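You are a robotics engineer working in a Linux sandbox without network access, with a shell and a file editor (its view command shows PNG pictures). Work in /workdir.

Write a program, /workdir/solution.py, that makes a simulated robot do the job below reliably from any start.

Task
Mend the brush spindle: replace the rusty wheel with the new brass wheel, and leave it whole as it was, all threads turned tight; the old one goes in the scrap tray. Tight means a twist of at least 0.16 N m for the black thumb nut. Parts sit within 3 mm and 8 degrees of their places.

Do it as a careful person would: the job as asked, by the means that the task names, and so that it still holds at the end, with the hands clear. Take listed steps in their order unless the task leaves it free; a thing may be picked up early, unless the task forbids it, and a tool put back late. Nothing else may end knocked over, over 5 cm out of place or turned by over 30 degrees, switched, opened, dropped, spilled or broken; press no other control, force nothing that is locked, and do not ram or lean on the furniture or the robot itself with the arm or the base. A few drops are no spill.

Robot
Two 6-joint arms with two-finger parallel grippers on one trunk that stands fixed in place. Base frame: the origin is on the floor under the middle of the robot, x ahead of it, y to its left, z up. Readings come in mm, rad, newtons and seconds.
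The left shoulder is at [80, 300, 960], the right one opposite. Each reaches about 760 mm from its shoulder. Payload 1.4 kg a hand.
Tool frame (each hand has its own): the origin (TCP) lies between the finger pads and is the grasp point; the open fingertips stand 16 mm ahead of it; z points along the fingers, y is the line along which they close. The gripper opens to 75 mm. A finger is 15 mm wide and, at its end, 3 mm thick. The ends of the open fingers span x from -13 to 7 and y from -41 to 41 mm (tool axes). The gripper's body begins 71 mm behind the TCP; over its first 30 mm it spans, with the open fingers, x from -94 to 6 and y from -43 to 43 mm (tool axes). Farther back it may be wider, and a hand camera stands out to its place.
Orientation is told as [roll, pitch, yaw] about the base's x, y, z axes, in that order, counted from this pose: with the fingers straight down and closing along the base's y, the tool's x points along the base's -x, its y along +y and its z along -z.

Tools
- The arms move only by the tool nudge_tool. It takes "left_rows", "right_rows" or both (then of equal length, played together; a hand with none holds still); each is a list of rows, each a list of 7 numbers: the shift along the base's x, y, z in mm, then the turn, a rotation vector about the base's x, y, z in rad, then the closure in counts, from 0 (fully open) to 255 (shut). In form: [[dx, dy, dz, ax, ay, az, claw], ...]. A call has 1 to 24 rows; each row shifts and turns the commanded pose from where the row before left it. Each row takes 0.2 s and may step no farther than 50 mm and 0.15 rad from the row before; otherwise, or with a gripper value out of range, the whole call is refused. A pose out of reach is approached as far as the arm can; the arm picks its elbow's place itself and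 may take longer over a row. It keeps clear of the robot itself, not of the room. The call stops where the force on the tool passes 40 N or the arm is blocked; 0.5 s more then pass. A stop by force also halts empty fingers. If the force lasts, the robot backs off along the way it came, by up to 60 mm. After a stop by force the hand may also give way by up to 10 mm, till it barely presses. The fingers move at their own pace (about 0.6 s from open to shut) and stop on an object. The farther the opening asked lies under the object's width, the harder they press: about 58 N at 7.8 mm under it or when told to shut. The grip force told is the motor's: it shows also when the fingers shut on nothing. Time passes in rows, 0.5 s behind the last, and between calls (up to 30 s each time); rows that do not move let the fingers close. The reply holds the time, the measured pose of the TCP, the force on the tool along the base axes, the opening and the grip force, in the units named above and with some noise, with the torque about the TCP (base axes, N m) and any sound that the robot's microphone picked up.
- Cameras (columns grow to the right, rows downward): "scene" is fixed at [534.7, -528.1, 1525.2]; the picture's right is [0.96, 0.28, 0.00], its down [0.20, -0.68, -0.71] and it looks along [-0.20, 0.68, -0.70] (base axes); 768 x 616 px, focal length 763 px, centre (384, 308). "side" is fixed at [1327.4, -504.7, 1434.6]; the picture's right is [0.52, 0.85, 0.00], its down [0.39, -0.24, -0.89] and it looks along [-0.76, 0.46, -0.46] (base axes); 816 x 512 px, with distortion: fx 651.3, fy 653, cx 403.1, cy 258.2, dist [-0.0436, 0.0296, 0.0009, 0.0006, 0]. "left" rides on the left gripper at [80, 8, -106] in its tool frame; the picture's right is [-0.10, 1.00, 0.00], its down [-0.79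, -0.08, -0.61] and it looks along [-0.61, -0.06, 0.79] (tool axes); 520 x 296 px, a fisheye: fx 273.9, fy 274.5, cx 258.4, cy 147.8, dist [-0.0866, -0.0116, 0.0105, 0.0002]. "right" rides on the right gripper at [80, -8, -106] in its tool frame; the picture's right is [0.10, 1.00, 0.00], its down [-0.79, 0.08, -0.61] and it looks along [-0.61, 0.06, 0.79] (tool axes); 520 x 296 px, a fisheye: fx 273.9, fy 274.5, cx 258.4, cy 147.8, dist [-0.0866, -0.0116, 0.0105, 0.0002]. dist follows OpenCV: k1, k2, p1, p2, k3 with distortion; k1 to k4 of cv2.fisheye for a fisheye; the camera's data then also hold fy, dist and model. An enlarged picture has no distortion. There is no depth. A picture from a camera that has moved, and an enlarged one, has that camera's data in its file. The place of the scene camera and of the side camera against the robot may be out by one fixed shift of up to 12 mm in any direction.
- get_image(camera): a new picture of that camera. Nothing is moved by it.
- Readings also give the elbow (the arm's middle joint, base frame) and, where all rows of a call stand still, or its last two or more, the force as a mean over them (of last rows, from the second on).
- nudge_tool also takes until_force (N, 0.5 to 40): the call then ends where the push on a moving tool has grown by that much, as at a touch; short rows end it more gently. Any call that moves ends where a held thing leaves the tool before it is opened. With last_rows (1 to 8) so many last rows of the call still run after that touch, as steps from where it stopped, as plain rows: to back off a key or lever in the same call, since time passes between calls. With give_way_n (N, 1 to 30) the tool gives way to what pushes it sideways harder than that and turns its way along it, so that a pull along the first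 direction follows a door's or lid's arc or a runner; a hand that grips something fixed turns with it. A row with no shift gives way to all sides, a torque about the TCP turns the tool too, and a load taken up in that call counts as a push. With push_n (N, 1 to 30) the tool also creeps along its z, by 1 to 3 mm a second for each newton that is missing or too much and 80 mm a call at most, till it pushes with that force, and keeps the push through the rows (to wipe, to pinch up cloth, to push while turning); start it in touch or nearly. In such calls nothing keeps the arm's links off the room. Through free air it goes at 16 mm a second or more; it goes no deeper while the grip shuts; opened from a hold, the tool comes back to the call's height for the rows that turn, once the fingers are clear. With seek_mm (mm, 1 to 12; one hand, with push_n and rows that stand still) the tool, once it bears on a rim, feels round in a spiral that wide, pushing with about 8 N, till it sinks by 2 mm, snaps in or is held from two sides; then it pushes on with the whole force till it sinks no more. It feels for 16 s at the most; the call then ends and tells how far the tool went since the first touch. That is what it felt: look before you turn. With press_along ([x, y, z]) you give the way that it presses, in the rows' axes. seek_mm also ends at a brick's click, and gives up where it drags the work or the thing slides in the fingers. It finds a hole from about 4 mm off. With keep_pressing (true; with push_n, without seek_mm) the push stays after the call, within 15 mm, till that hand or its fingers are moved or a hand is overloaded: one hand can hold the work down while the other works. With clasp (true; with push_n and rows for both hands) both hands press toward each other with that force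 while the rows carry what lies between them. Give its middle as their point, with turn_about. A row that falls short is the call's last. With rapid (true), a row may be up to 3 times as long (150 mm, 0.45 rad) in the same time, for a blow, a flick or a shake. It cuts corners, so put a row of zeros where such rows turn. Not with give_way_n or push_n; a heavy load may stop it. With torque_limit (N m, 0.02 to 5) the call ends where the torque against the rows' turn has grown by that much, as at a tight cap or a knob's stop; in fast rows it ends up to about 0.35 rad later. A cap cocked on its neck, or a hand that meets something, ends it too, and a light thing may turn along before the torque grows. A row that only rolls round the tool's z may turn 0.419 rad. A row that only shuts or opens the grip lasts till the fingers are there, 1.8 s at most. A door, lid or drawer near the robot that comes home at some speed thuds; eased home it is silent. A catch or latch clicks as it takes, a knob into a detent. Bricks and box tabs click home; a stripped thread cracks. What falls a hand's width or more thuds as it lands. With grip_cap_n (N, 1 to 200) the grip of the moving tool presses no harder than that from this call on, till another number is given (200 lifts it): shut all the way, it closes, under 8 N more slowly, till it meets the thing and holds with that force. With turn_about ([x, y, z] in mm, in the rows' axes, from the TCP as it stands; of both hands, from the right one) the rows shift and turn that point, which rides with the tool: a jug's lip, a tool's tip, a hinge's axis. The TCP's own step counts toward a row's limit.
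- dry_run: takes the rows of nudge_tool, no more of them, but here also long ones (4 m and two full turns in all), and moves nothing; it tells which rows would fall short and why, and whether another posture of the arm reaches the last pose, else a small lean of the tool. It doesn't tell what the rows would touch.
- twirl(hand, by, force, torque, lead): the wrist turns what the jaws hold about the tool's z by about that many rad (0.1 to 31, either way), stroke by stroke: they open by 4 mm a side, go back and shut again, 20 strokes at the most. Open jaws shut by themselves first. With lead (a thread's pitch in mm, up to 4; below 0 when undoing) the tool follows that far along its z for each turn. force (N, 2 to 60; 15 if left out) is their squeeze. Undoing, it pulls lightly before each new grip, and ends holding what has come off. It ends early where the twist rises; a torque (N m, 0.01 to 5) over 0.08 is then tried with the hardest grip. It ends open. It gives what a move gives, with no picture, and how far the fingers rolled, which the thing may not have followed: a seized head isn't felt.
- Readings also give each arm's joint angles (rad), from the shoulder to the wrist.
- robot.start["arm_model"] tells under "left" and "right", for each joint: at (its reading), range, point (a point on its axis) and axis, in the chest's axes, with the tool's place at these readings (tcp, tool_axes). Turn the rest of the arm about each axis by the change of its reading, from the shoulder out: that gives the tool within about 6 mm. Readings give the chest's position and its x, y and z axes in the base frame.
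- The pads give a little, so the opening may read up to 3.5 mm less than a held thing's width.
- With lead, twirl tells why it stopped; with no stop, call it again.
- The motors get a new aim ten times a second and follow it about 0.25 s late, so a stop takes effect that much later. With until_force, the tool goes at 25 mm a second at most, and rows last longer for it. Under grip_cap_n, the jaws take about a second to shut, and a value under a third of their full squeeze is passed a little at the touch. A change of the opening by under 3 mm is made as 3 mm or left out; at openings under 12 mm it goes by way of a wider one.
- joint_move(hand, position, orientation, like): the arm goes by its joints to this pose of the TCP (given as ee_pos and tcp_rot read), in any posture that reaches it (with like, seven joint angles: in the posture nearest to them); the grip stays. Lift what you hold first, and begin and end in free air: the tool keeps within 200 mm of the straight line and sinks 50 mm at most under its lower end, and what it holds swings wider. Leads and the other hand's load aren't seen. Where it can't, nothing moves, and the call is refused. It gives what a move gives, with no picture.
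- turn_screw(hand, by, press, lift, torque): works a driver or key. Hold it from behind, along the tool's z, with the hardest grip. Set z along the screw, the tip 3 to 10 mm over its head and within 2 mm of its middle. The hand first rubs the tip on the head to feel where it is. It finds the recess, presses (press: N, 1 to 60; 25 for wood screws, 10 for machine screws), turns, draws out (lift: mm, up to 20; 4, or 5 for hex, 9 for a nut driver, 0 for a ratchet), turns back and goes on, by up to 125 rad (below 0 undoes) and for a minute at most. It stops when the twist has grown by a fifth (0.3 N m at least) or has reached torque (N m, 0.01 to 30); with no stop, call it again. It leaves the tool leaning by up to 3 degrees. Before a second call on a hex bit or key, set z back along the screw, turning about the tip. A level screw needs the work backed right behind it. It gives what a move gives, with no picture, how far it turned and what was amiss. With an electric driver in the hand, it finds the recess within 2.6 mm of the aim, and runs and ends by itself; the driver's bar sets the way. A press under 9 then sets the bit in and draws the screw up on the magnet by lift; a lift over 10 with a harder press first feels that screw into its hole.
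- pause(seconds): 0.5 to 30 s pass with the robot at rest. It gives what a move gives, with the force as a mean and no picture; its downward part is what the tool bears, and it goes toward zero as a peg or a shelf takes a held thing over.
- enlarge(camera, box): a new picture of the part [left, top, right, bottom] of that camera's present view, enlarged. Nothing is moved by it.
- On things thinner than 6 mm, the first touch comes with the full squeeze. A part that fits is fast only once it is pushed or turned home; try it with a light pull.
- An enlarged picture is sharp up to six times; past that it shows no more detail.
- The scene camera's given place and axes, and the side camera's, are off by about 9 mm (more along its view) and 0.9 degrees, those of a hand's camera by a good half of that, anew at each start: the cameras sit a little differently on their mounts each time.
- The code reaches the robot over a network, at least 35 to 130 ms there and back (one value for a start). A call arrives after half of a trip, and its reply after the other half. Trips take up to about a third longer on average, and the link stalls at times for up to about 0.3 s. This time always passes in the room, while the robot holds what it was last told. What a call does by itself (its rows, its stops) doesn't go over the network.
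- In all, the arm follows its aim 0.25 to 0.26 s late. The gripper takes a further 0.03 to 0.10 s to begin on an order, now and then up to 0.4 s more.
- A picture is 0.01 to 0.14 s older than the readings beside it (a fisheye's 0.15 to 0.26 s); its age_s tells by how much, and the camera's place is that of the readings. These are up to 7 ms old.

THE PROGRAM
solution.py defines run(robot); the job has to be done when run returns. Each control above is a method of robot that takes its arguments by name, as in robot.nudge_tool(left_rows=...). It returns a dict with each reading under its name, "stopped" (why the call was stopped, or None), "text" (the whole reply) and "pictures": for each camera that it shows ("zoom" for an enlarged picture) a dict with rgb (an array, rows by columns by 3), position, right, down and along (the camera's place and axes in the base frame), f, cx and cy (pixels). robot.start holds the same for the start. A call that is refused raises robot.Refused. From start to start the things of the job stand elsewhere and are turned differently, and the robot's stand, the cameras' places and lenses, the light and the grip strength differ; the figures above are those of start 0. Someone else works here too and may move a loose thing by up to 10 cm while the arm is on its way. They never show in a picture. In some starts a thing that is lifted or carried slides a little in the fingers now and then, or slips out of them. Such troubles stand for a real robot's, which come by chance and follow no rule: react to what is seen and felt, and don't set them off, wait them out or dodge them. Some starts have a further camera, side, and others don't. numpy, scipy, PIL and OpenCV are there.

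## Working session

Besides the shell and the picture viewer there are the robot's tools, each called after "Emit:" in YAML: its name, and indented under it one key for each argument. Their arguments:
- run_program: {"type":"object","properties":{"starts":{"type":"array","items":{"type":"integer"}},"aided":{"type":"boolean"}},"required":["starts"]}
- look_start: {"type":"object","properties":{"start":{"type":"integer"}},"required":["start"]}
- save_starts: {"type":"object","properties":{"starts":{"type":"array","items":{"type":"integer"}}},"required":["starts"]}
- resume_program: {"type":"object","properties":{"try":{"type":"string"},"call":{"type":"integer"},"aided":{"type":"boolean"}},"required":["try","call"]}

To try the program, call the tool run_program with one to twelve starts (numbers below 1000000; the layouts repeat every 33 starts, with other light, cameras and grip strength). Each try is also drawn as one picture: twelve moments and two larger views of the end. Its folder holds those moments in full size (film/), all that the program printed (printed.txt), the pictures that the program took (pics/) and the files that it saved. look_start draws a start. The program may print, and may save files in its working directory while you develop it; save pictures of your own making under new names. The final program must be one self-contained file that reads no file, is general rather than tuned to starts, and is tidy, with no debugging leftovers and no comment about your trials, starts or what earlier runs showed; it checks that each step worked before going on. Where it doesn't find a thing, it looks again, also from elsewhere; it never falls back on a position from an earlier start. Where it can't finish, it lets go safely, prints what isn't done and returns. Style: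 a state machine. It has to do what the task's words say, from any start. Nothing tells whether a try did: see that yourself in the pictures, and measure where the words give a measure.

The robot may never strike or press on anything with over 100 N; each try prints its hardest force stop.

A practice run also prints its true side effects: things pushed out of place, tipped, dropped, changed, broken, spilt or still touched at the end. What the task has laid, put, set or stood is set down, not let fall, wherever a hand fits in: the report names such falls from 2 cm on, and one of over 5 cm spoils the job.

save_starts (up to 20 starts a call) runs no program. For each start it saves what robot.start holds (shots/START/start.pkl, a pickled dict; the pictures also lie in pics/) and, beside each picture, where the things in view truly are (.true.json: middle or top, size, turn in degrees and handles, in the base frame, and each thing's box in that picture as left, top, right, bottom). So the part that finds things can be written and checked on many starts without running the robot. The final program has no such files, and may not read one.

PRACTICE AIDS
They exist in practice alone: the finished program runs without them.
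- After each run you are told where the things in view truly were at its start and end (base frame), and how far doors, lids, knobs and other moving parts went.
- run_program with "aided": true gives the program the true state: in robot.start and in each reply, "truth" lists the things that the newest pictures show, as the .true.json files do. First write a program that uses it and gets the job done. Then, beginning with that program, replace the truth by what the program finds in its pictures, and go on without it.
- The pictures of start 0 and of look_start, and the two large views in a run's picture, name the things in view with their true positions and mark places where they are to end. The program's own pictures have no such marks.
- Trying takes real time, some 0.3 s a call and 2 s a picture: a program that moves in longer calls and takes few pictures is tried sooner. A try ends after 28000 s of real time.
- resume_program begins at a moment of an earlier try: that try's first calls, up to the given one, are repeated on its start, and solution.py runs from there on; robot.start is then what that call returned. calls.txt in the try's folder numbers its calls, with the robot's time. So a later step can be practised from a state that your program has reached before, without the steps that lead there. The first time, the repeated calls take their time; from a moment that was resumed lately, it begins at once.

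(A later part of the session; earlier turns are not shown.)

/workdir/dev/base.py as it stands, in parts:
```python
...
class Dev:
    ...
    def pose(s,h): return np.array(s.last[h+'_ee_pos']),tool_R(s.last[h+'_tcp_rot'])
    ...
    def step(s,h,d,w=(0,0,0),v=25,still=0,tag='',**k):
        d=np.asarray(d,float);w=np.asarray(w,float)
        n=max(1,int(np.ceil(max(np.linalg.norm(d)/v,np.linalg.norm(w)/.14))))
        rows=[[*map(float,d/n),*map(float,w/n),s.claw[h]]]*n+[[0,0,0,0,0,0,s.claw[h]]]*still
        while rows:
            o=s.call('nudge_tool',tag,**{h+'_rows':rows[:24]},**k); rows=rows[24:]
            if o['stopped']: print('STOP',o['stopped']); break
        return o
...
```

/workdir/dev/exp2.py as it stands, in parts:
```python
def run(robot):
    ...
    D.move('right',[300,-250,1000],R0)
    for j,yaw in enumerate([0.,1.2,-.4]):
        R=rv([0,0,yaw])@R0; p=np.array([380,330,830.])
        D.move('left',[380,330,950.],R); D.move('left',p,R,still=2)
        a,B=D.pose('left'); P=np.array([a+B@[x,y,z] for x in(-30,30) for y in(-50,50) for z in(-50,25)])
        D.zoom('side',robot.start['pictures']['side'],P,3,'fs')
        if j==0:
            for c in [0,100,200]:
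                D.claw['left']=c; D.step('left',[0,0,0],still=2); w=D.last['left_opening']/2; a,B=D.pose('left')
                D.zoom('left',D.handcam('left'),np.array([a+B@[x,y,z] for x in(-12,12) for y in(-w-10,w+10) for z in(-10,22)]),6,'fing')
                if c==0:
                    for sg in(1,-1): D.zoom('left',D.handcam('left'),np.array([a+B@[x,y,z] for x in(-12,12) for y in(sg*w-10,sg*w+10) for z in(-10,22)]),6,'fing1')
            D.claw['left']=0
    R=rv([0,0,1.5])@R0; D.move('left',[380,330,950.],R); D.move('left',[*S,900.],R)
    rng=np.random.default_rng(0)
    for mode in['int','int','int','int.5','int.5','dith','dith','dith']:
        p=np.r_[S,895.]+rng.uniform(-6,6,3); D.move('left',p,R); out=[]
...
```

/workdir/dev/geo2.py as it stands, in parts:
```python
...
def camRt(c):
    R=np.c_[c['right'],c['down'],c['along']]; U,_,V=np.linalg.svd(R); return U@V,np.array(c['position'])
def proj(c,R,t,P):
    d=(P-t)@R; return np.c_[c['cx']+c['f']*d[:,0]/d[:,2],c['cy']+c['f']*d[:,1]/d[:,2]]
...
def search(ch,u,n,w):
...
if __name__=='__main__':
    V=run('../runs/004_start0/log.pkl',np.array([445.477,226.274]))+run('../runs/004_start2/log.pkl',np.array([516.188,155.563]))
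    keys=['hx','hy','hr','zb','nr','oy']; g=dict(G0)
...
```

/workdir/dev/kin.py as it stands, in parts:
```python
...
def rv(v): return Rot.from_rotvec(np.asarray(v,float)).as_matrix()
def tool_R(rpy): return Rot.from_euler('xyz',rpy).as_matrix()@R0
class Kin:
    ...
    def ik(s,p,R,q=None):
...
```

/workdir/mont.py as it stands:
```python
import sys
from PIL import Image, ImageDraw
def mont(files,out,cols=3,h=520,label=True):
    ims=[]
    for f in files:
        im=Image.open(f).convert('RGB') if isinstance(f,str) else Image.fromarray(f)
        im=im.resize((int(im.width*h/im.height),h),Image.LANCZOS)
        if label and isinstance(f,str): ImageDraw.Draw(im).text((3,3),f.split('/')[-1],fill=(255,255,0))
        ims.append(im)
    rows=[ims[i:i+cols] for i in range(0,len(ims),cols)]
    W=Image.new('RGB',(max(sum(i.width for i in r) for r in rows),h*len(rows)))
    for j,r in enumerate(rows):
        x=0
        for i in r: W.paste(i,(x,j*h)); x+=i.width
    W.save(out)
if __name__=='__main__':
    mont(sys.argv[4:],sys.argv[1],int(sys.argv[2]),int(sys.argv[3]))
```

```bash
cd /workdir/dev; cat > plot.py <<'E'
import numpy as np, cv2
def plot(panels,out,W=1700,H=170):
    img=np.full((H*len(panels),W,3),255,np.uint8); cols=[(0,0,200),(200,80,0),(0,150,0),(150,0,150),(0,0,0),(0,150,200)]
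    for k,(name,curves) in enumerate(panels):
        X=np.concatenate([c[0] for c in curves]);Y=np.concatenate([c[1] for c in curves]); lo,hi=Y.min(),Y.max()+1e-6
        fx=lambda x:(50+(np.asarray(x)-X.min())/(np.ptp(X)+1e-9)*(W-60)).astype(int); fy=lambda y:(k*H+H-8-(np.asarray(y)-lo)/(hi-lo)*(H-16)).astype(int)
        st=10**np.floor(np.log10((hi-lo)/2.5)); st*=1 if (hi-lo)/st<8 else 2 if (hi-lo)/st<14 else 5
        for g in np.arange(np.ceil(lo/st)*st,hi,st):
            cv2.line(img,(50,int(fy(g))),(W,int(fy(g))),(220,220,220)); cv2.putText(img,'%g'%round(g,3),(0,int(fy(g))+4),0,.4,(0,0,0))
        for c,col in zip(curves,cols):
            P=np.c_[fx(c[0]),fy(c[1])].astype(np.int32); cv2.polylines(img,[P],False,col,1,cv2.LINE_AA)
            for p in P: cv2.circle(img,tuple(map(int,p)),2,col,-1)
        cv2.putText(img,name,(55,k*H+14),0,.5,(0,0,0)); cv2.line(img,(0,k*H),(W,k*H),(0,0,0))
    cv2.imwrite(out,img)
E
cat > an3.py <<'E'
exec(open('kin.py').read())
import pickle,sys
from plot import plot
st,log=pickle.load(open(sys.argv[1],'rb')); K=Kin(st,'left')
p,R=np.array(st['left_ee_pos']),tool_R(st['left_tcp_rot']); C=[];M=[];Q=[];QC=[]
for n,tag,k,o,pics in log:
    for r in k.get('left_rows',[]): p=p+r[:3]; R=rv(r[3:6])@R
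    if tag: q=np.array(o['left_joint angles'])[K.idx]; C.append(p);M.append(o['left_ee_pos']);Q.append(q);QC.append(K.ik(p,R,q)[0])
C,M,Q,QC=map(np.array,(C,M,Q,QC)); i=np.arange(len(C))
plot([('xyz'[a],[(i,C[:,a]),(i,M[:,a])]) for a in range(3)]+[('q%d'%a,[(i,np.degrees(QC[:,a])),(i,np.degrees(Q[:,a]))]) for a in range(4)],'/tmp/m.png',H=160)
E
python3 an3.py ../runs/006_start2/log.pkl
```

```text
(no output)
```

View /tmp/m.png

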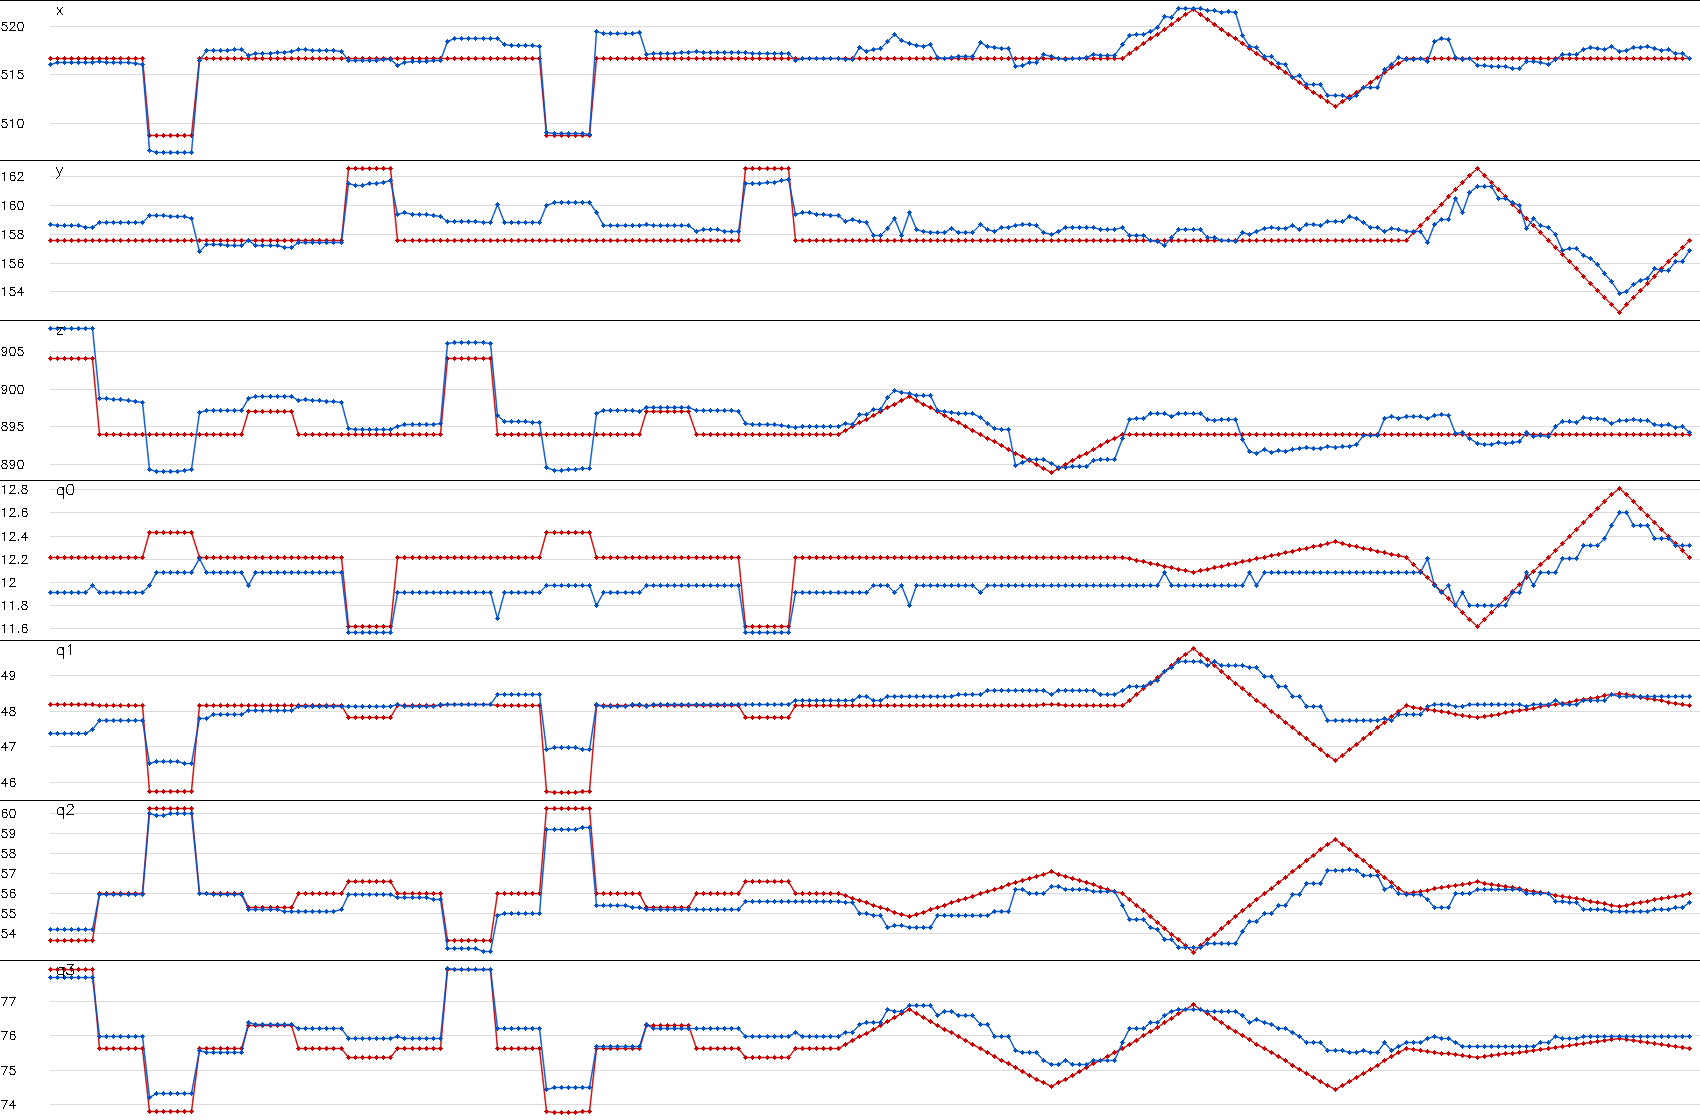

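```bash
cd /workdir/dev; cat > fing1.py <<'E'
exec(open('kin.py').read())
import pickle,cv2
from scipy.optimize import least_squares
from plot import plot
np.set_printoptions(precision=2,suppress=True,linewidth=170)
HE={0:([.63,-.30,-.43],[-1.16,3.08]),2:([.29,.08,-.05],[-5.66,-1.6])}
V=[]
for path,s in[('../runs/004_start0/log.pkl',0),('../runs/004_start2/log.pkl',2),('../runs/005_start2/log.pkl',2)]:
    st,log=pickle.load(open(path,'rb')); last=st
    for n,tag,k,o,pics in log:
        if 'left_ee_pos' in o: last=o
        if tag[:4]=='fing':
            c=pics['zoom']; p,R=np.array(last['left_ee_pos']),tool_R(last['left_tcp_rot'])
            Xr=R.T@np.c_[c['right'],c['down'],c['along']]; Xt=R.T@(c['position']-p)
            print(path[8:18],tag,last['left_opening'],round(c['f']),Xt,Rot.from_matrix(Xr).as_rotvec()*57.296)
            if path[8:11]=='005': V.append((c,s,Xr,Xt,last['left_opening']/2))
curves=[];c2=[]
for c,s,Xr,Xt,w in V:
    im=cv2.GaussianBlur(c['rgb'].astype(np.float32),(0,0),1); m=((im[...,0]-im[...,2])<25)&(im.max(2)<90)
    Xr=rv(np.radians(HE[s][0]))@Xr; t=np.array([79.3,8.2,-105.8])+[*HE[s][1],DZ:=float(__import__('sys').argv[1])]
    for cn in cv2.findContours(m.astype(np.uint8),cv2.RETR_EXTERNAL,cv2.CHAIN_APPROX_NONE)[0]:
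        if len(cn)<400: continue
        u=cn[:,0].astype(float); u=u[(u>2).all(1)&(u<517).all(1)]
        d=np.c_[(u[:,0]-c['cx'])/c['f'],(u[:,1]-c['cy'])/c['f'],np.ones(len(u))]@Xr.T
        sg=np.sign(np.median((t+d*140)[:,1])); P=t+d*((sg*w-t[1])/d[:,1])[:,None]
        k=(P[:,0]>-45)&(P[:,0]<12)&(P[:,2]<20)&(P[:,2]>-30)
        if w>20 and k.sum()>10: curves.append((P[k,0][::2],P[k,2][::2]))
img=np.full((700,900,3),255,np.uint8)
for g in range(-45,21,5): cv2.line(img,(int((g+45)*14),0),(int((g+45)*14),700),(220,220,220)); cv2.line(img,(0,(g+30)*14),(900,(g+30)*14),(220,220,220)); cv2.putText(img,str(g),((g+45)*14,12),0,.4,0); cv2.putText(img,str(g),(0,(g+30)*14),0,.4,0)
for i,(x,z) in enumerate(curves):
    for a,b in zip(x,z): cv2.circle(img,(int((a+45)*14),int((b+30)*14)),1,[(0,0,200),(200,0,0),(0,150,0),(150,0,150),(0,0,0),(0,150,200)][i%6],-1)
cv2.imwrite('/tmp/m.png',img)
E
python3 fing1.py 3
```

```text
004_start0 fing 75.0 516 [  78.94    8.1  -105.15] [-28.57 -31.34  91.84]
004_start0 fing 75.0 645 [  79.18    8.27 -105.53] [-28.51 -31.36  91.8 ]
004_start0 fing 57.0 645 [  79.07    8.26 -105.62] [-28.47 -31.27  91.78]
004_start0 fing 40.0 645 [  79.29    8.05 -105.48] [-28.61 -31.27  91.75]
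004_start0 fing 22.0 645 [  79.17    8.12 -105.47] [-28.57 -31.31  91.83]
004_start0 fing 0.0 645 [  79.23    8.04 -105.23] [-28.46 -31.26  91.79]
004_start2 fing 74.9 516 [  80.      7.95 -105.58] [-28.35 -31.46  91.67]
004_start2 fing 74.9 645 [  80.01    7.95 -105.84] [-28.32 -31.5   91.73]
004_start2 fing 56.9 645 [  79.92    7.78 -105.93] [-28.36 -31.43  91.67]
004_start2 fing 40.2 645 [  79.91    7.95 -105.83] [-28.34 -31.48  91.78]
004_start2 fing 21.8 645 [  80.02    7.78 -105.94] [-28.37 -31.44  91.69]
004_start2 fing 0.0 645 [  80.      7.95 -105.94] [-28.35 -31.47  91.78]
005_start2 fing 74.9 596 [  80.28    7.6  -105.72] [-28.36 -31.36  91.71]
005_start2 fing1 74.9 1470 [  80.28    7.6  -105.72] [-28.36 -31.36  91.71]
005_start2 fing1 74.9 1510 [  80.28    7.6  -105.62] [-28.36 -31.36  91.71]
005_start2 fing 46.0 836 [  79.89    8.   -105.86] [-28.41 -31.41  91.68]
005_start2 fing 16.0 1453 [  79.87    8.16 -105.86] [-28.38 -31.44  91.77]
```

View /tmp/m.png

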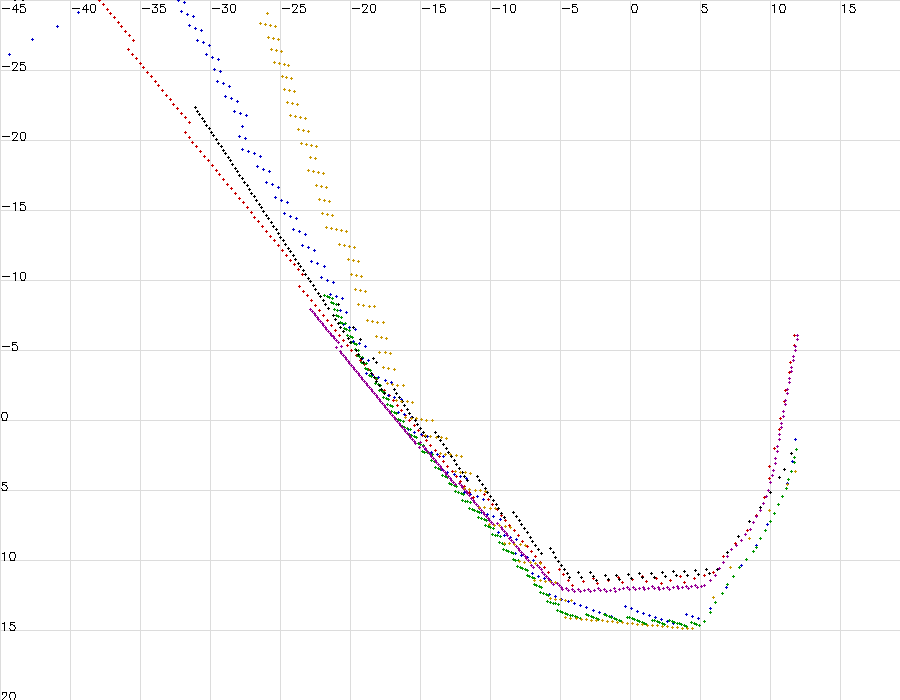

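```bash
cd /workdir/dev; cat > fing2.py <<'E'
exec(open('geo2.py').read().split("if __name__")[0])
HE={0:([.63,-.30,-.43],[-1.16,3.08]),2:([.29,.08,-.05],[-5.66,-1.6])}
V=[]
for path,s in[('../runs/004_start0/log.pkl',0),('../runs/004_start2/log.pkl',2),('../runs/005_start2/log.pkl',2)]:
    st,log=pickle.load(open(path,'rb')); last=st
    for n,tag,k,o,pics in log:
        if 'left_ee_pos' in o: last=o
        if tag[:4]=='fing' and last['left_opening']>20:
            c=pics['zoom']; c['G']=cv2.GaussianBlur(c['rgb'].astype(np.float32),(0,0),.8)[...,:2].mean(2); V.append((c,s,last['left_opening']/2))
PV=pickle.load(open('poses.pkl','rb')); X0={}
for s,v in((0,PV[0]),(2,PV[20])):
    p0,Ra=np.array(v['read']['left_ee_pos']),tool_R(v['read']['left_tcp_rot'])
    X0[s]=(rv(np.radians(HE[s][0]))@Ra.T@v['cam'][0],Ra.T@(v['cam'][1]-p0)+[*HE[s][1],0])
L0=np.array([[[-3,0,16],[4,0,16]],[[-8,0,12],[-20,0,-3]],[[5.5,3.5,13],[6.5,7,-2]]],float)
def unpack(x):
    L=L0.copy(); L[0,:,1]+=x[0]; L[1,:,0]+=x[1:3]; L[1,:,1]+=x[3:5]; L[2,:,0]+=x[5:7]; L[2,:,1]+=x[7:9]
    return L,{s:(rv(x[9+6*i:12+6*i])@X0[s][0],X0[s][1]+x[12+6*i:15+6*i]) for i,s in enumerate((0,2))}
def pts(L,w):
    P=[];T=[];N=[]
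    for sg in(1,-1):
        for j,(a,b) in enumerate(L):
            m=np.array([1,sg,1]); P.append((a+np.linspace(0,1,12)[:,None]*(b-a)+[0,w,0])*m); T+=[(b-a)*m]*12; N+=[[0,sg*(1 if j==2 else -1),0]]*12
    return np.vstack(P),np.array(T),np.array(N)
x=np.zeros(21); x[14]=x[20]=0
for w_ in[22,14,8,4,3,3]:
    L,X=unpack(x); M=[]
    for c,s,w in V:
        P,T,N=pts(L,w); u=proj(c,*X[s],P); d=proj(c,*X[s],P+T*.01)-u; d/=np.linalg.norm(d,axis=1)[:,None]; n=np.c_[-d[:,1],d[:,0]]
        n*=np.sign(((proj(c,*X[s],P+N*.1)-u)*n).sum(1))[:,None]; o,b=search(c['G'],u,n,w_*c['f']/645)
        M.append((u+o[:,None]*n,n,(b>8)&(u>5).all(1)&(u<515).all(1)))
    def f(x,pr=1):
        L,X=unpack(x); r=[((proj(c,*X[s],pts(L,w)[0])-m)*n).sum(1)[ok] for (c,s,w),(m,n,ok) in zip(V,M)]
        return np.concatenate(r+[x*np.r_[[.1]*9,[1500,1500,500,10,10,.01]*2]]) if pr else r
    x=least_squares(f,x,loss='soft_l1',f_scale=w_/10,x_scale='jac').x
    print(w_,[round(float(np.median(abs(r))),2) for r in f(x,0)])
L,X=unpack(x); print(L.tolist()); print(np.degrees(x[9:12]),x[12:15],np.degrees(x[15:18]),x[18:21]); print(X)
ims=[]
for c,s,w in [V[1],V[8],V[-3],V[-1]]:
    im=c['rgb'].copy()
    for u in proj(c,*X[s],pts(L,w)[0]): cv2.circle(im,tuple(np.round(u).astype(int)),1,(255,255,0),-1)
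    ims.append(im)
cv2.imwrite('/tmp/m.png',np.hstack(ims)[...,::-1])
E
python3 fing2.py
```

```text
22 [0.19, 0.26, 0.14, 0.21, 0.28, 0.2, 0.18, 0.16, 0.73, 0.96, 0.15, 0.5, 0.55, 0.46]
14 [0.15, 0.17, 0.08, 0.14, 0.24, 0.12, 0.11, 0.14, 0.73, 0.57, 0.12, 0.2, 0.07, 0.28]
8 [0.13, 0.11, 0.07, 0.11, 0.18, 0.1, 0.09, 0.13, 0.59, 0.52, 0.14, 0.17, 0.07, 0.28]
4 [0.11, 0.06, 0.05, 0.08, 0.14, 0.12, 0.06, 0.11, 0.57, 0.44, 0.12, 0.18, 0.07, 0.24]
3 [0.11, 0.06, 0.05, 0.08, 0.15, 0.09, 0.08, 0.1, 0.54, 0.45, 0.11, 0.18, 0.08, 0.26]
3 [0.1, 0.06, 0.05, 0.08, 0.13, 0.08, 0.09, 0.1, 0.54, 0.46, 0.11, 0.19, 0.06, 0.25]
[[[-3.0, 0.06469223544021185, 16.0], [4.0, 0.06469223544021185, 16.0]], [[-8.155930442146003, -0.05601414044632148, 12.0], [-21.980196122719992, 0.23367369360793067, -3.0]], [[6.340507882432072, 3.2373686881057, 13.0], [6.372477729321203, 5.893721431928004, -2.0]]]
[-0.2  -0.01  0.43] [-0.07  0.59  1.67] [-0.08  0.01  0.75] [0.08 1.43 5.49]
{0: (array([[-0.1 , -0.78, -0.61],
       [ 1.  , -0.07, -0.06],
       [ 0.01, -0.62,  0.79]]), array([  77.83,   11.94, -104.  ])), 2: (array([[-0.11, -0.79, -0.61],
       [ 0.99, -0.08, -0.07],
       [ 0.01, -0.61,  0.79]]), array([  73.76,    7.99, -100.39]))}
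```

View /tmp/m.png

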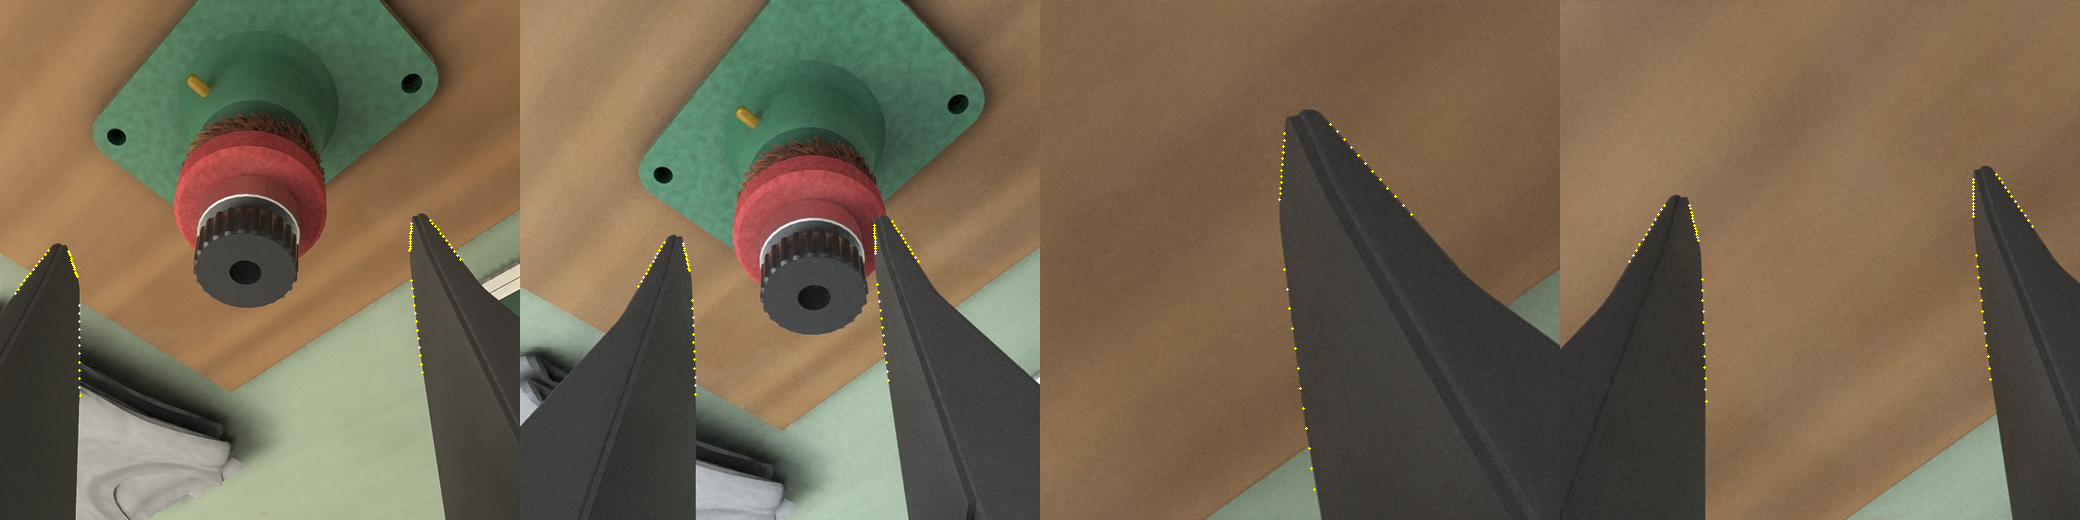

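```bash
cd /workdir/dev; cat > p1_geom.py <<'E'
import itertools

import cv2
import numpy as np
from scipy import ndimage
from scipy.optimize import least_squares
from scipy.spatial.transform import Rotation

UP = np.array([0.0, 0.0, 1.0])
FINGERS_DOWN = np.diag([-1.0, 1.0, -1.0])


# ---------------------------------------------------------------- geometry

def rotation(vector):
    """Matrix of a rotation vector."""
    return cv2.Rodrigues(np.asarray(vector, float))[0]


def turn_of(matrix):
    """Rotation vector of a matrix."""
    return Rotation.from_matrix(matrix).as_rotvec()


def unit(vectors):
    return vectors / np.maximum(np.linalg.norm(vectors, axis=-1, keepdims=True), 1e-9)


def flat_distance(a, b):
    """Distance between places, heights left out."""
    return np.linalg.norm(np.asarray(a)[..., :2] - np.asarray(b)[..., :2], axis=-1)


def circle(radius, height, count=36):
    angle = np.linspace(0, 2 * np.pi, count, endpoint=False)
    return np.c_[radius * np.cos(angle), radius * np.sin(angle), np.full(count, float(height))]


class Pose:
    """A place p (mm) and axes R; poses chain with @."""

    def __init__(self, p=(0, 0, 0), R=None):
        self.p = np.array(p, float)
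        self.R = np.eye(3) if R is None else np.array(R, float)

    def __matmul__(self, other):
        return Pose(self.p + self.R @ other.p, self.R @ other.R)

    def inverse(self):
        return Pose(-self.R.T @ self.p, self.R.T)

    def apply(self, points):
        return np.asarray(points, float) @ self.R.T + self.p

    def shifted(self, shift):
        return Pose(self.p + shift, self.R)

    def changed(self, step):
        """Shifted by step[:3] and turned about its own place by step[3:]."""
        return Pose(self.p + step[:3], rotation(step[3:]) @ self.R)

    def step_to(self, other):
        return np.r_[other.p - self.p, turn_of(other.R @ self.R.T)]

    def swung(self, centre, angle):
        """Turned about the upright through centre."""
        R = rotation(UP * angle)
        return Pose(centre + R @ (self.p - centre), R @ self.R)

    @property
    def lean(self):
        """Angle between its z axis and the upright."""
        return np.arccos(np.clip(self.R[2, 2], -1, 1))


def hand_axes(yaw, tilt):
    """Tool axes with the fingers tilted out from straight down toward the heading yaw."""
    return rotation([0, 0, yaw]) @ rotation([0, -tilt, 0]) @ FINGERS_DOWN


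# ---------------------------------------------------------------- pictures

def camera_pose(picture):
    u, _, v = np.linalg.svd(np.c_[picture['right'], picture['down'], picture['along']])
    return Pose(picture['position'], u @ v)


class View:
    """A picture together with the pose of the camera that took it."""

    def __init__(self, picture, pose=None):
        self.lens = picture
        self.pose = pose or camera_pose(picture)
        self.size = np.array(picture['rgb'].shape[1::-1])
        self.smooth = None

    @property
    def rgb(self):
        if self.smooth is None:
            self.smooth = cv2.GaussianBlur(self.lens['rgb'].astype(np.float32), (0, 0), 0.8)
        return self.smooth

    def hues(self):
        """Red and blue against green as log ratios, which shade leaves alone."""
        logs = np.log(self.rgb + 6)
        return logs[..., 0] - logs[..., 1], logs[..., 2] - logs[..., 1]

    def project(self, points):
        x, y, z = np.moveaxis((np.asarray(points, float) - self.pose.p) @ self.pose.R, -1, 0)
        lens, k = self.lens, self.lens.get('dist')
        if lens.get('model') == 'fisheye':
            r = np.maximum(np.hypot(x, y), 1e-9)
            t = np.minimum(np.arctan2(r, z), 1.5)
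            gain = t * np.polyval([k[3], k[2], k[1], k[0], 1], t * t) / r
        else:
            gain = 1 / np.maximum(z, 1e-3)
            if k is not None:
                gain = gain * np.polyval([k[1], k[0], 1], np.minimum((x * x + y * y) * gain ** 2, 2))
        return np.stack([lens['cx'] + lens['f'] * x * gain,
                         lens['cy'] + lens.get('fy', lens['f']) * y * gain], -1)

    def rays(self, pixels):
        lens, k = self.lens, self.lens.get('dist')
        xy = (np.asarray(pixels, float) - [lens['cx'], lens['cy']]) / [lens['f'], lens.get('fy', lens['f'])]
        if k is not None:
            fisheye = lens.get('model') == 'fisheye'
            bend = [k[3], k[2], k[1], k[0], 1] if fisheye else [k[1], k[0], 1]
            r = t = np.maximum(np.linalg.norm(xy, axis=-1, keepdims=True), 1e-9)
            for _ in range(8):
                t = r / np.polyval(bend, t * t)
            xy = xy / r * (np.tan(np.minimum(t, 1.5)) if fisheye else t)
        return unit(np.concatenate([xy, np.ones_like(xy[..., :1])], -1)) @ self.pose.R.T

    def at_height(self, pixels, z):
        """Where the pixels' rays meet the level plane z."""
        rays = self.rays(pixels)
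        return self.pose.p + rays * (z - self.pose.p[2]) / np.minimum(rays[..., 2:], -1e-3)

    def shows(self, pixels, margin=4):
        return ((pixels > margin) & (pixels < self.size - 1 - margin)).all(-1)

    def scale(self, point):
        """Pixels per mm at a point."""
        offset = point - self.pose.p
        fisheye = self.lens.get('model') == 'fisheye'
        return self.lens['f'] / max(np.linalg.norm(offset) if fisheye else offset @ self.pose.R[:, 2], 1)


def sample(image, pixels):
    return ndimage.map_coordinates(image, [pixels[..., 1], pixels[..., 0]], order=1, mode='nearest')


def blobs(mask, least):
    """Pixel lists (column, row) of the mask's connected patches."""
    count, labels, stats, _ = cv2.connectedComponentsWithStats(mask.astype(np.uint8))
    return [np.argwhere(labels == i)[:, ::-1] for i in range(1, count) if stats[i, cv2.CC_STAT_AREA] >= least]
E
cat > col1.py <<'E'
exec(open('p1_geom.py').read())
import pickle,json,glob
np.set_printoptions(precision=2,suppress=True,linewidth=170)
def load(s):
    d=pickle.load(open(f'../shots/{s}/start.pkl','rb')); T={}
    for f in glob.glob(f'../shots/{s}/pics/*.true.json'):
        for t in json.load(open(f))['things']:
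            if 'centre' in t: T[t['name']]=np.array(t['centre'])
    return d,T
if __name__=='__main__':
  out={}
  for s in range(33):
    d,T=load(s); S=T['green brush spindle']*[1,1,0]; Y=rotation([0,0,-np.pi/4])
    for cam in['scene','side','left']:
        v=View(d['pictures'][cam]); a,b=v.hues(); g=v.rgb[...,1]
        def add(n,P,sel):
            u=v.project(P); k=v.shows(u)
            if k.sum()<10: return
            X=np.c_[sample(a,u[k]),sample(b,u[k]),sample(g,u[k])]; X=X[sel(X)]
            if len(X)>5: out.setdefault((n,cam),[]).append(np.median(X,0))
        gr=lambda x0,x1,y0,y1,z:np.array([[x,y,z] for x in np.linspace(x0,x1,25) for y in np.linspace(y0,y1,25)])@Y.T
        add('plate',S+gr(-60,60,-45,45,761),lambda X:X[:,0]<-.15)
        add('wood',S+gr(-300,150,-170,-70,749),lambda X:X[:,0]>.12)
        add('table',S+gr(450,520,-170,200,740),lambda X:X[:,0]<-.03)
        add('red',S+gr(-30,30,-30,30,835),lambda X:X[:,0]>.6)
        add('brass',T['brass wheel']+gr(-25,25,-25,25,5),lambda X:X[:,1]<-.55)
        if 'scrap tray' in T: add('tray',T['scrap tray']+gr(-40,40,-30,30,-5),lambda X:X[:,1]<-.55)
  for k in sorted(out): X=np.array(out[k]); print(k,len(X),X.min(0),np.median(X,0),X.max(0))
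E
python3 col1.py; cd ..; python3 mont.py /tmp/m.png 5 220 $(for s in 1 2 4 5 6 8 9 12 15 16 18 20 22 23 24 25 26 27 28 30; do echo shots/$s/pics/000_left.png; done)
```

```text
('brass', 'left') 32 [ 0.19 -0.82 74.02] [  0.22  -0.74 100.2 ] [  0.3   -0.61 140.74]
('brass', 'scene') 32 [ 0.17 -0.82 69.77] [ 0.23 -0.73 98.41] [  0.31  -0.61 121.  ]
('brass', 'side') 32 [ 0.2  -0.91 45.71] [ 0.3  -0.75 61.12] [ 0.36 -0.59 81.18]
('plate', 'left') 33 [-0.44 -0.3  60.58] [-0.39 -0.22 75.91] [ -0.28  -0.17 116.41]
('plate', 'scene') 33 [-0.5  -0.27 75.56] [-0.43 -0.22 97.47] [ -0.33  -0.17 113.29]
('plate', 'side') 33 [-0.51 -0.26 71.49] [-0.38 -0.22 92.95] [ -0.28  -0.16 124.8 ]
('red', 'left') 31 [ 0.66 -0.08 32.81] [ 0.75 -0.01 43.27] [ 0.81  0.04 68.36]
('red', 'scene') 32 [ 0.67 -0.05 49.86] [ 0.74  0.01 63.65] [ 0.81  0.05 71.85]
('red', 'side') 32 [ 0.67 -0.09 41.32] [ 0.78 -0.02 59.32] [ 0.82  0.06 81.23]
('table', 'left') 27 [-0.09 -0.16 34.69] [ -0.05  -0.11 161.27] [ -0.04   0.03 224.14]
('table', 'scene') 31 [ -0.15  -0.17 135.39] [ -0.09  -0.13 167.97] [ -0.04  -0.08 195.81]
('table', 'side') 29 [ -0.15  -0.19 112.4 ] [ -0.08  -0.15 152.74] [ -0.04  -0.08 214.93]
('tray', 'left') 26 [ 0.15 -0.86 91.06] [  0.18  -0.76 148.43] [  0.28  -0.66 184.36]
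('tray', 'scene') 27 [  0.14  -1.08 136.27] [  0.19  -0.94 182.2 ] [  0.26  -0.81 205.4 ]
('tray', 'side') 27 [  0.1   -1.16 127.39] [  0.22  -1.08 161.55] [  0.28  -0.97 217.26]
('wood', 'left') 33 [ 0.19 -0.33 80.85] [ 0.23 -0.27 98.98] [  0.31  -0.21 147.2 ]
('wood', 'scene') 33 [ 0.19 -0.35 81.28] [ 0.25 -0.3  95.39] [  0.33  -0.26 108.95]
('wood', 'side') 33 [ 0.14 -0.35 67.38] [ 0.26 -0.32 85.92] [  0.35  -0.24 111.84]
```

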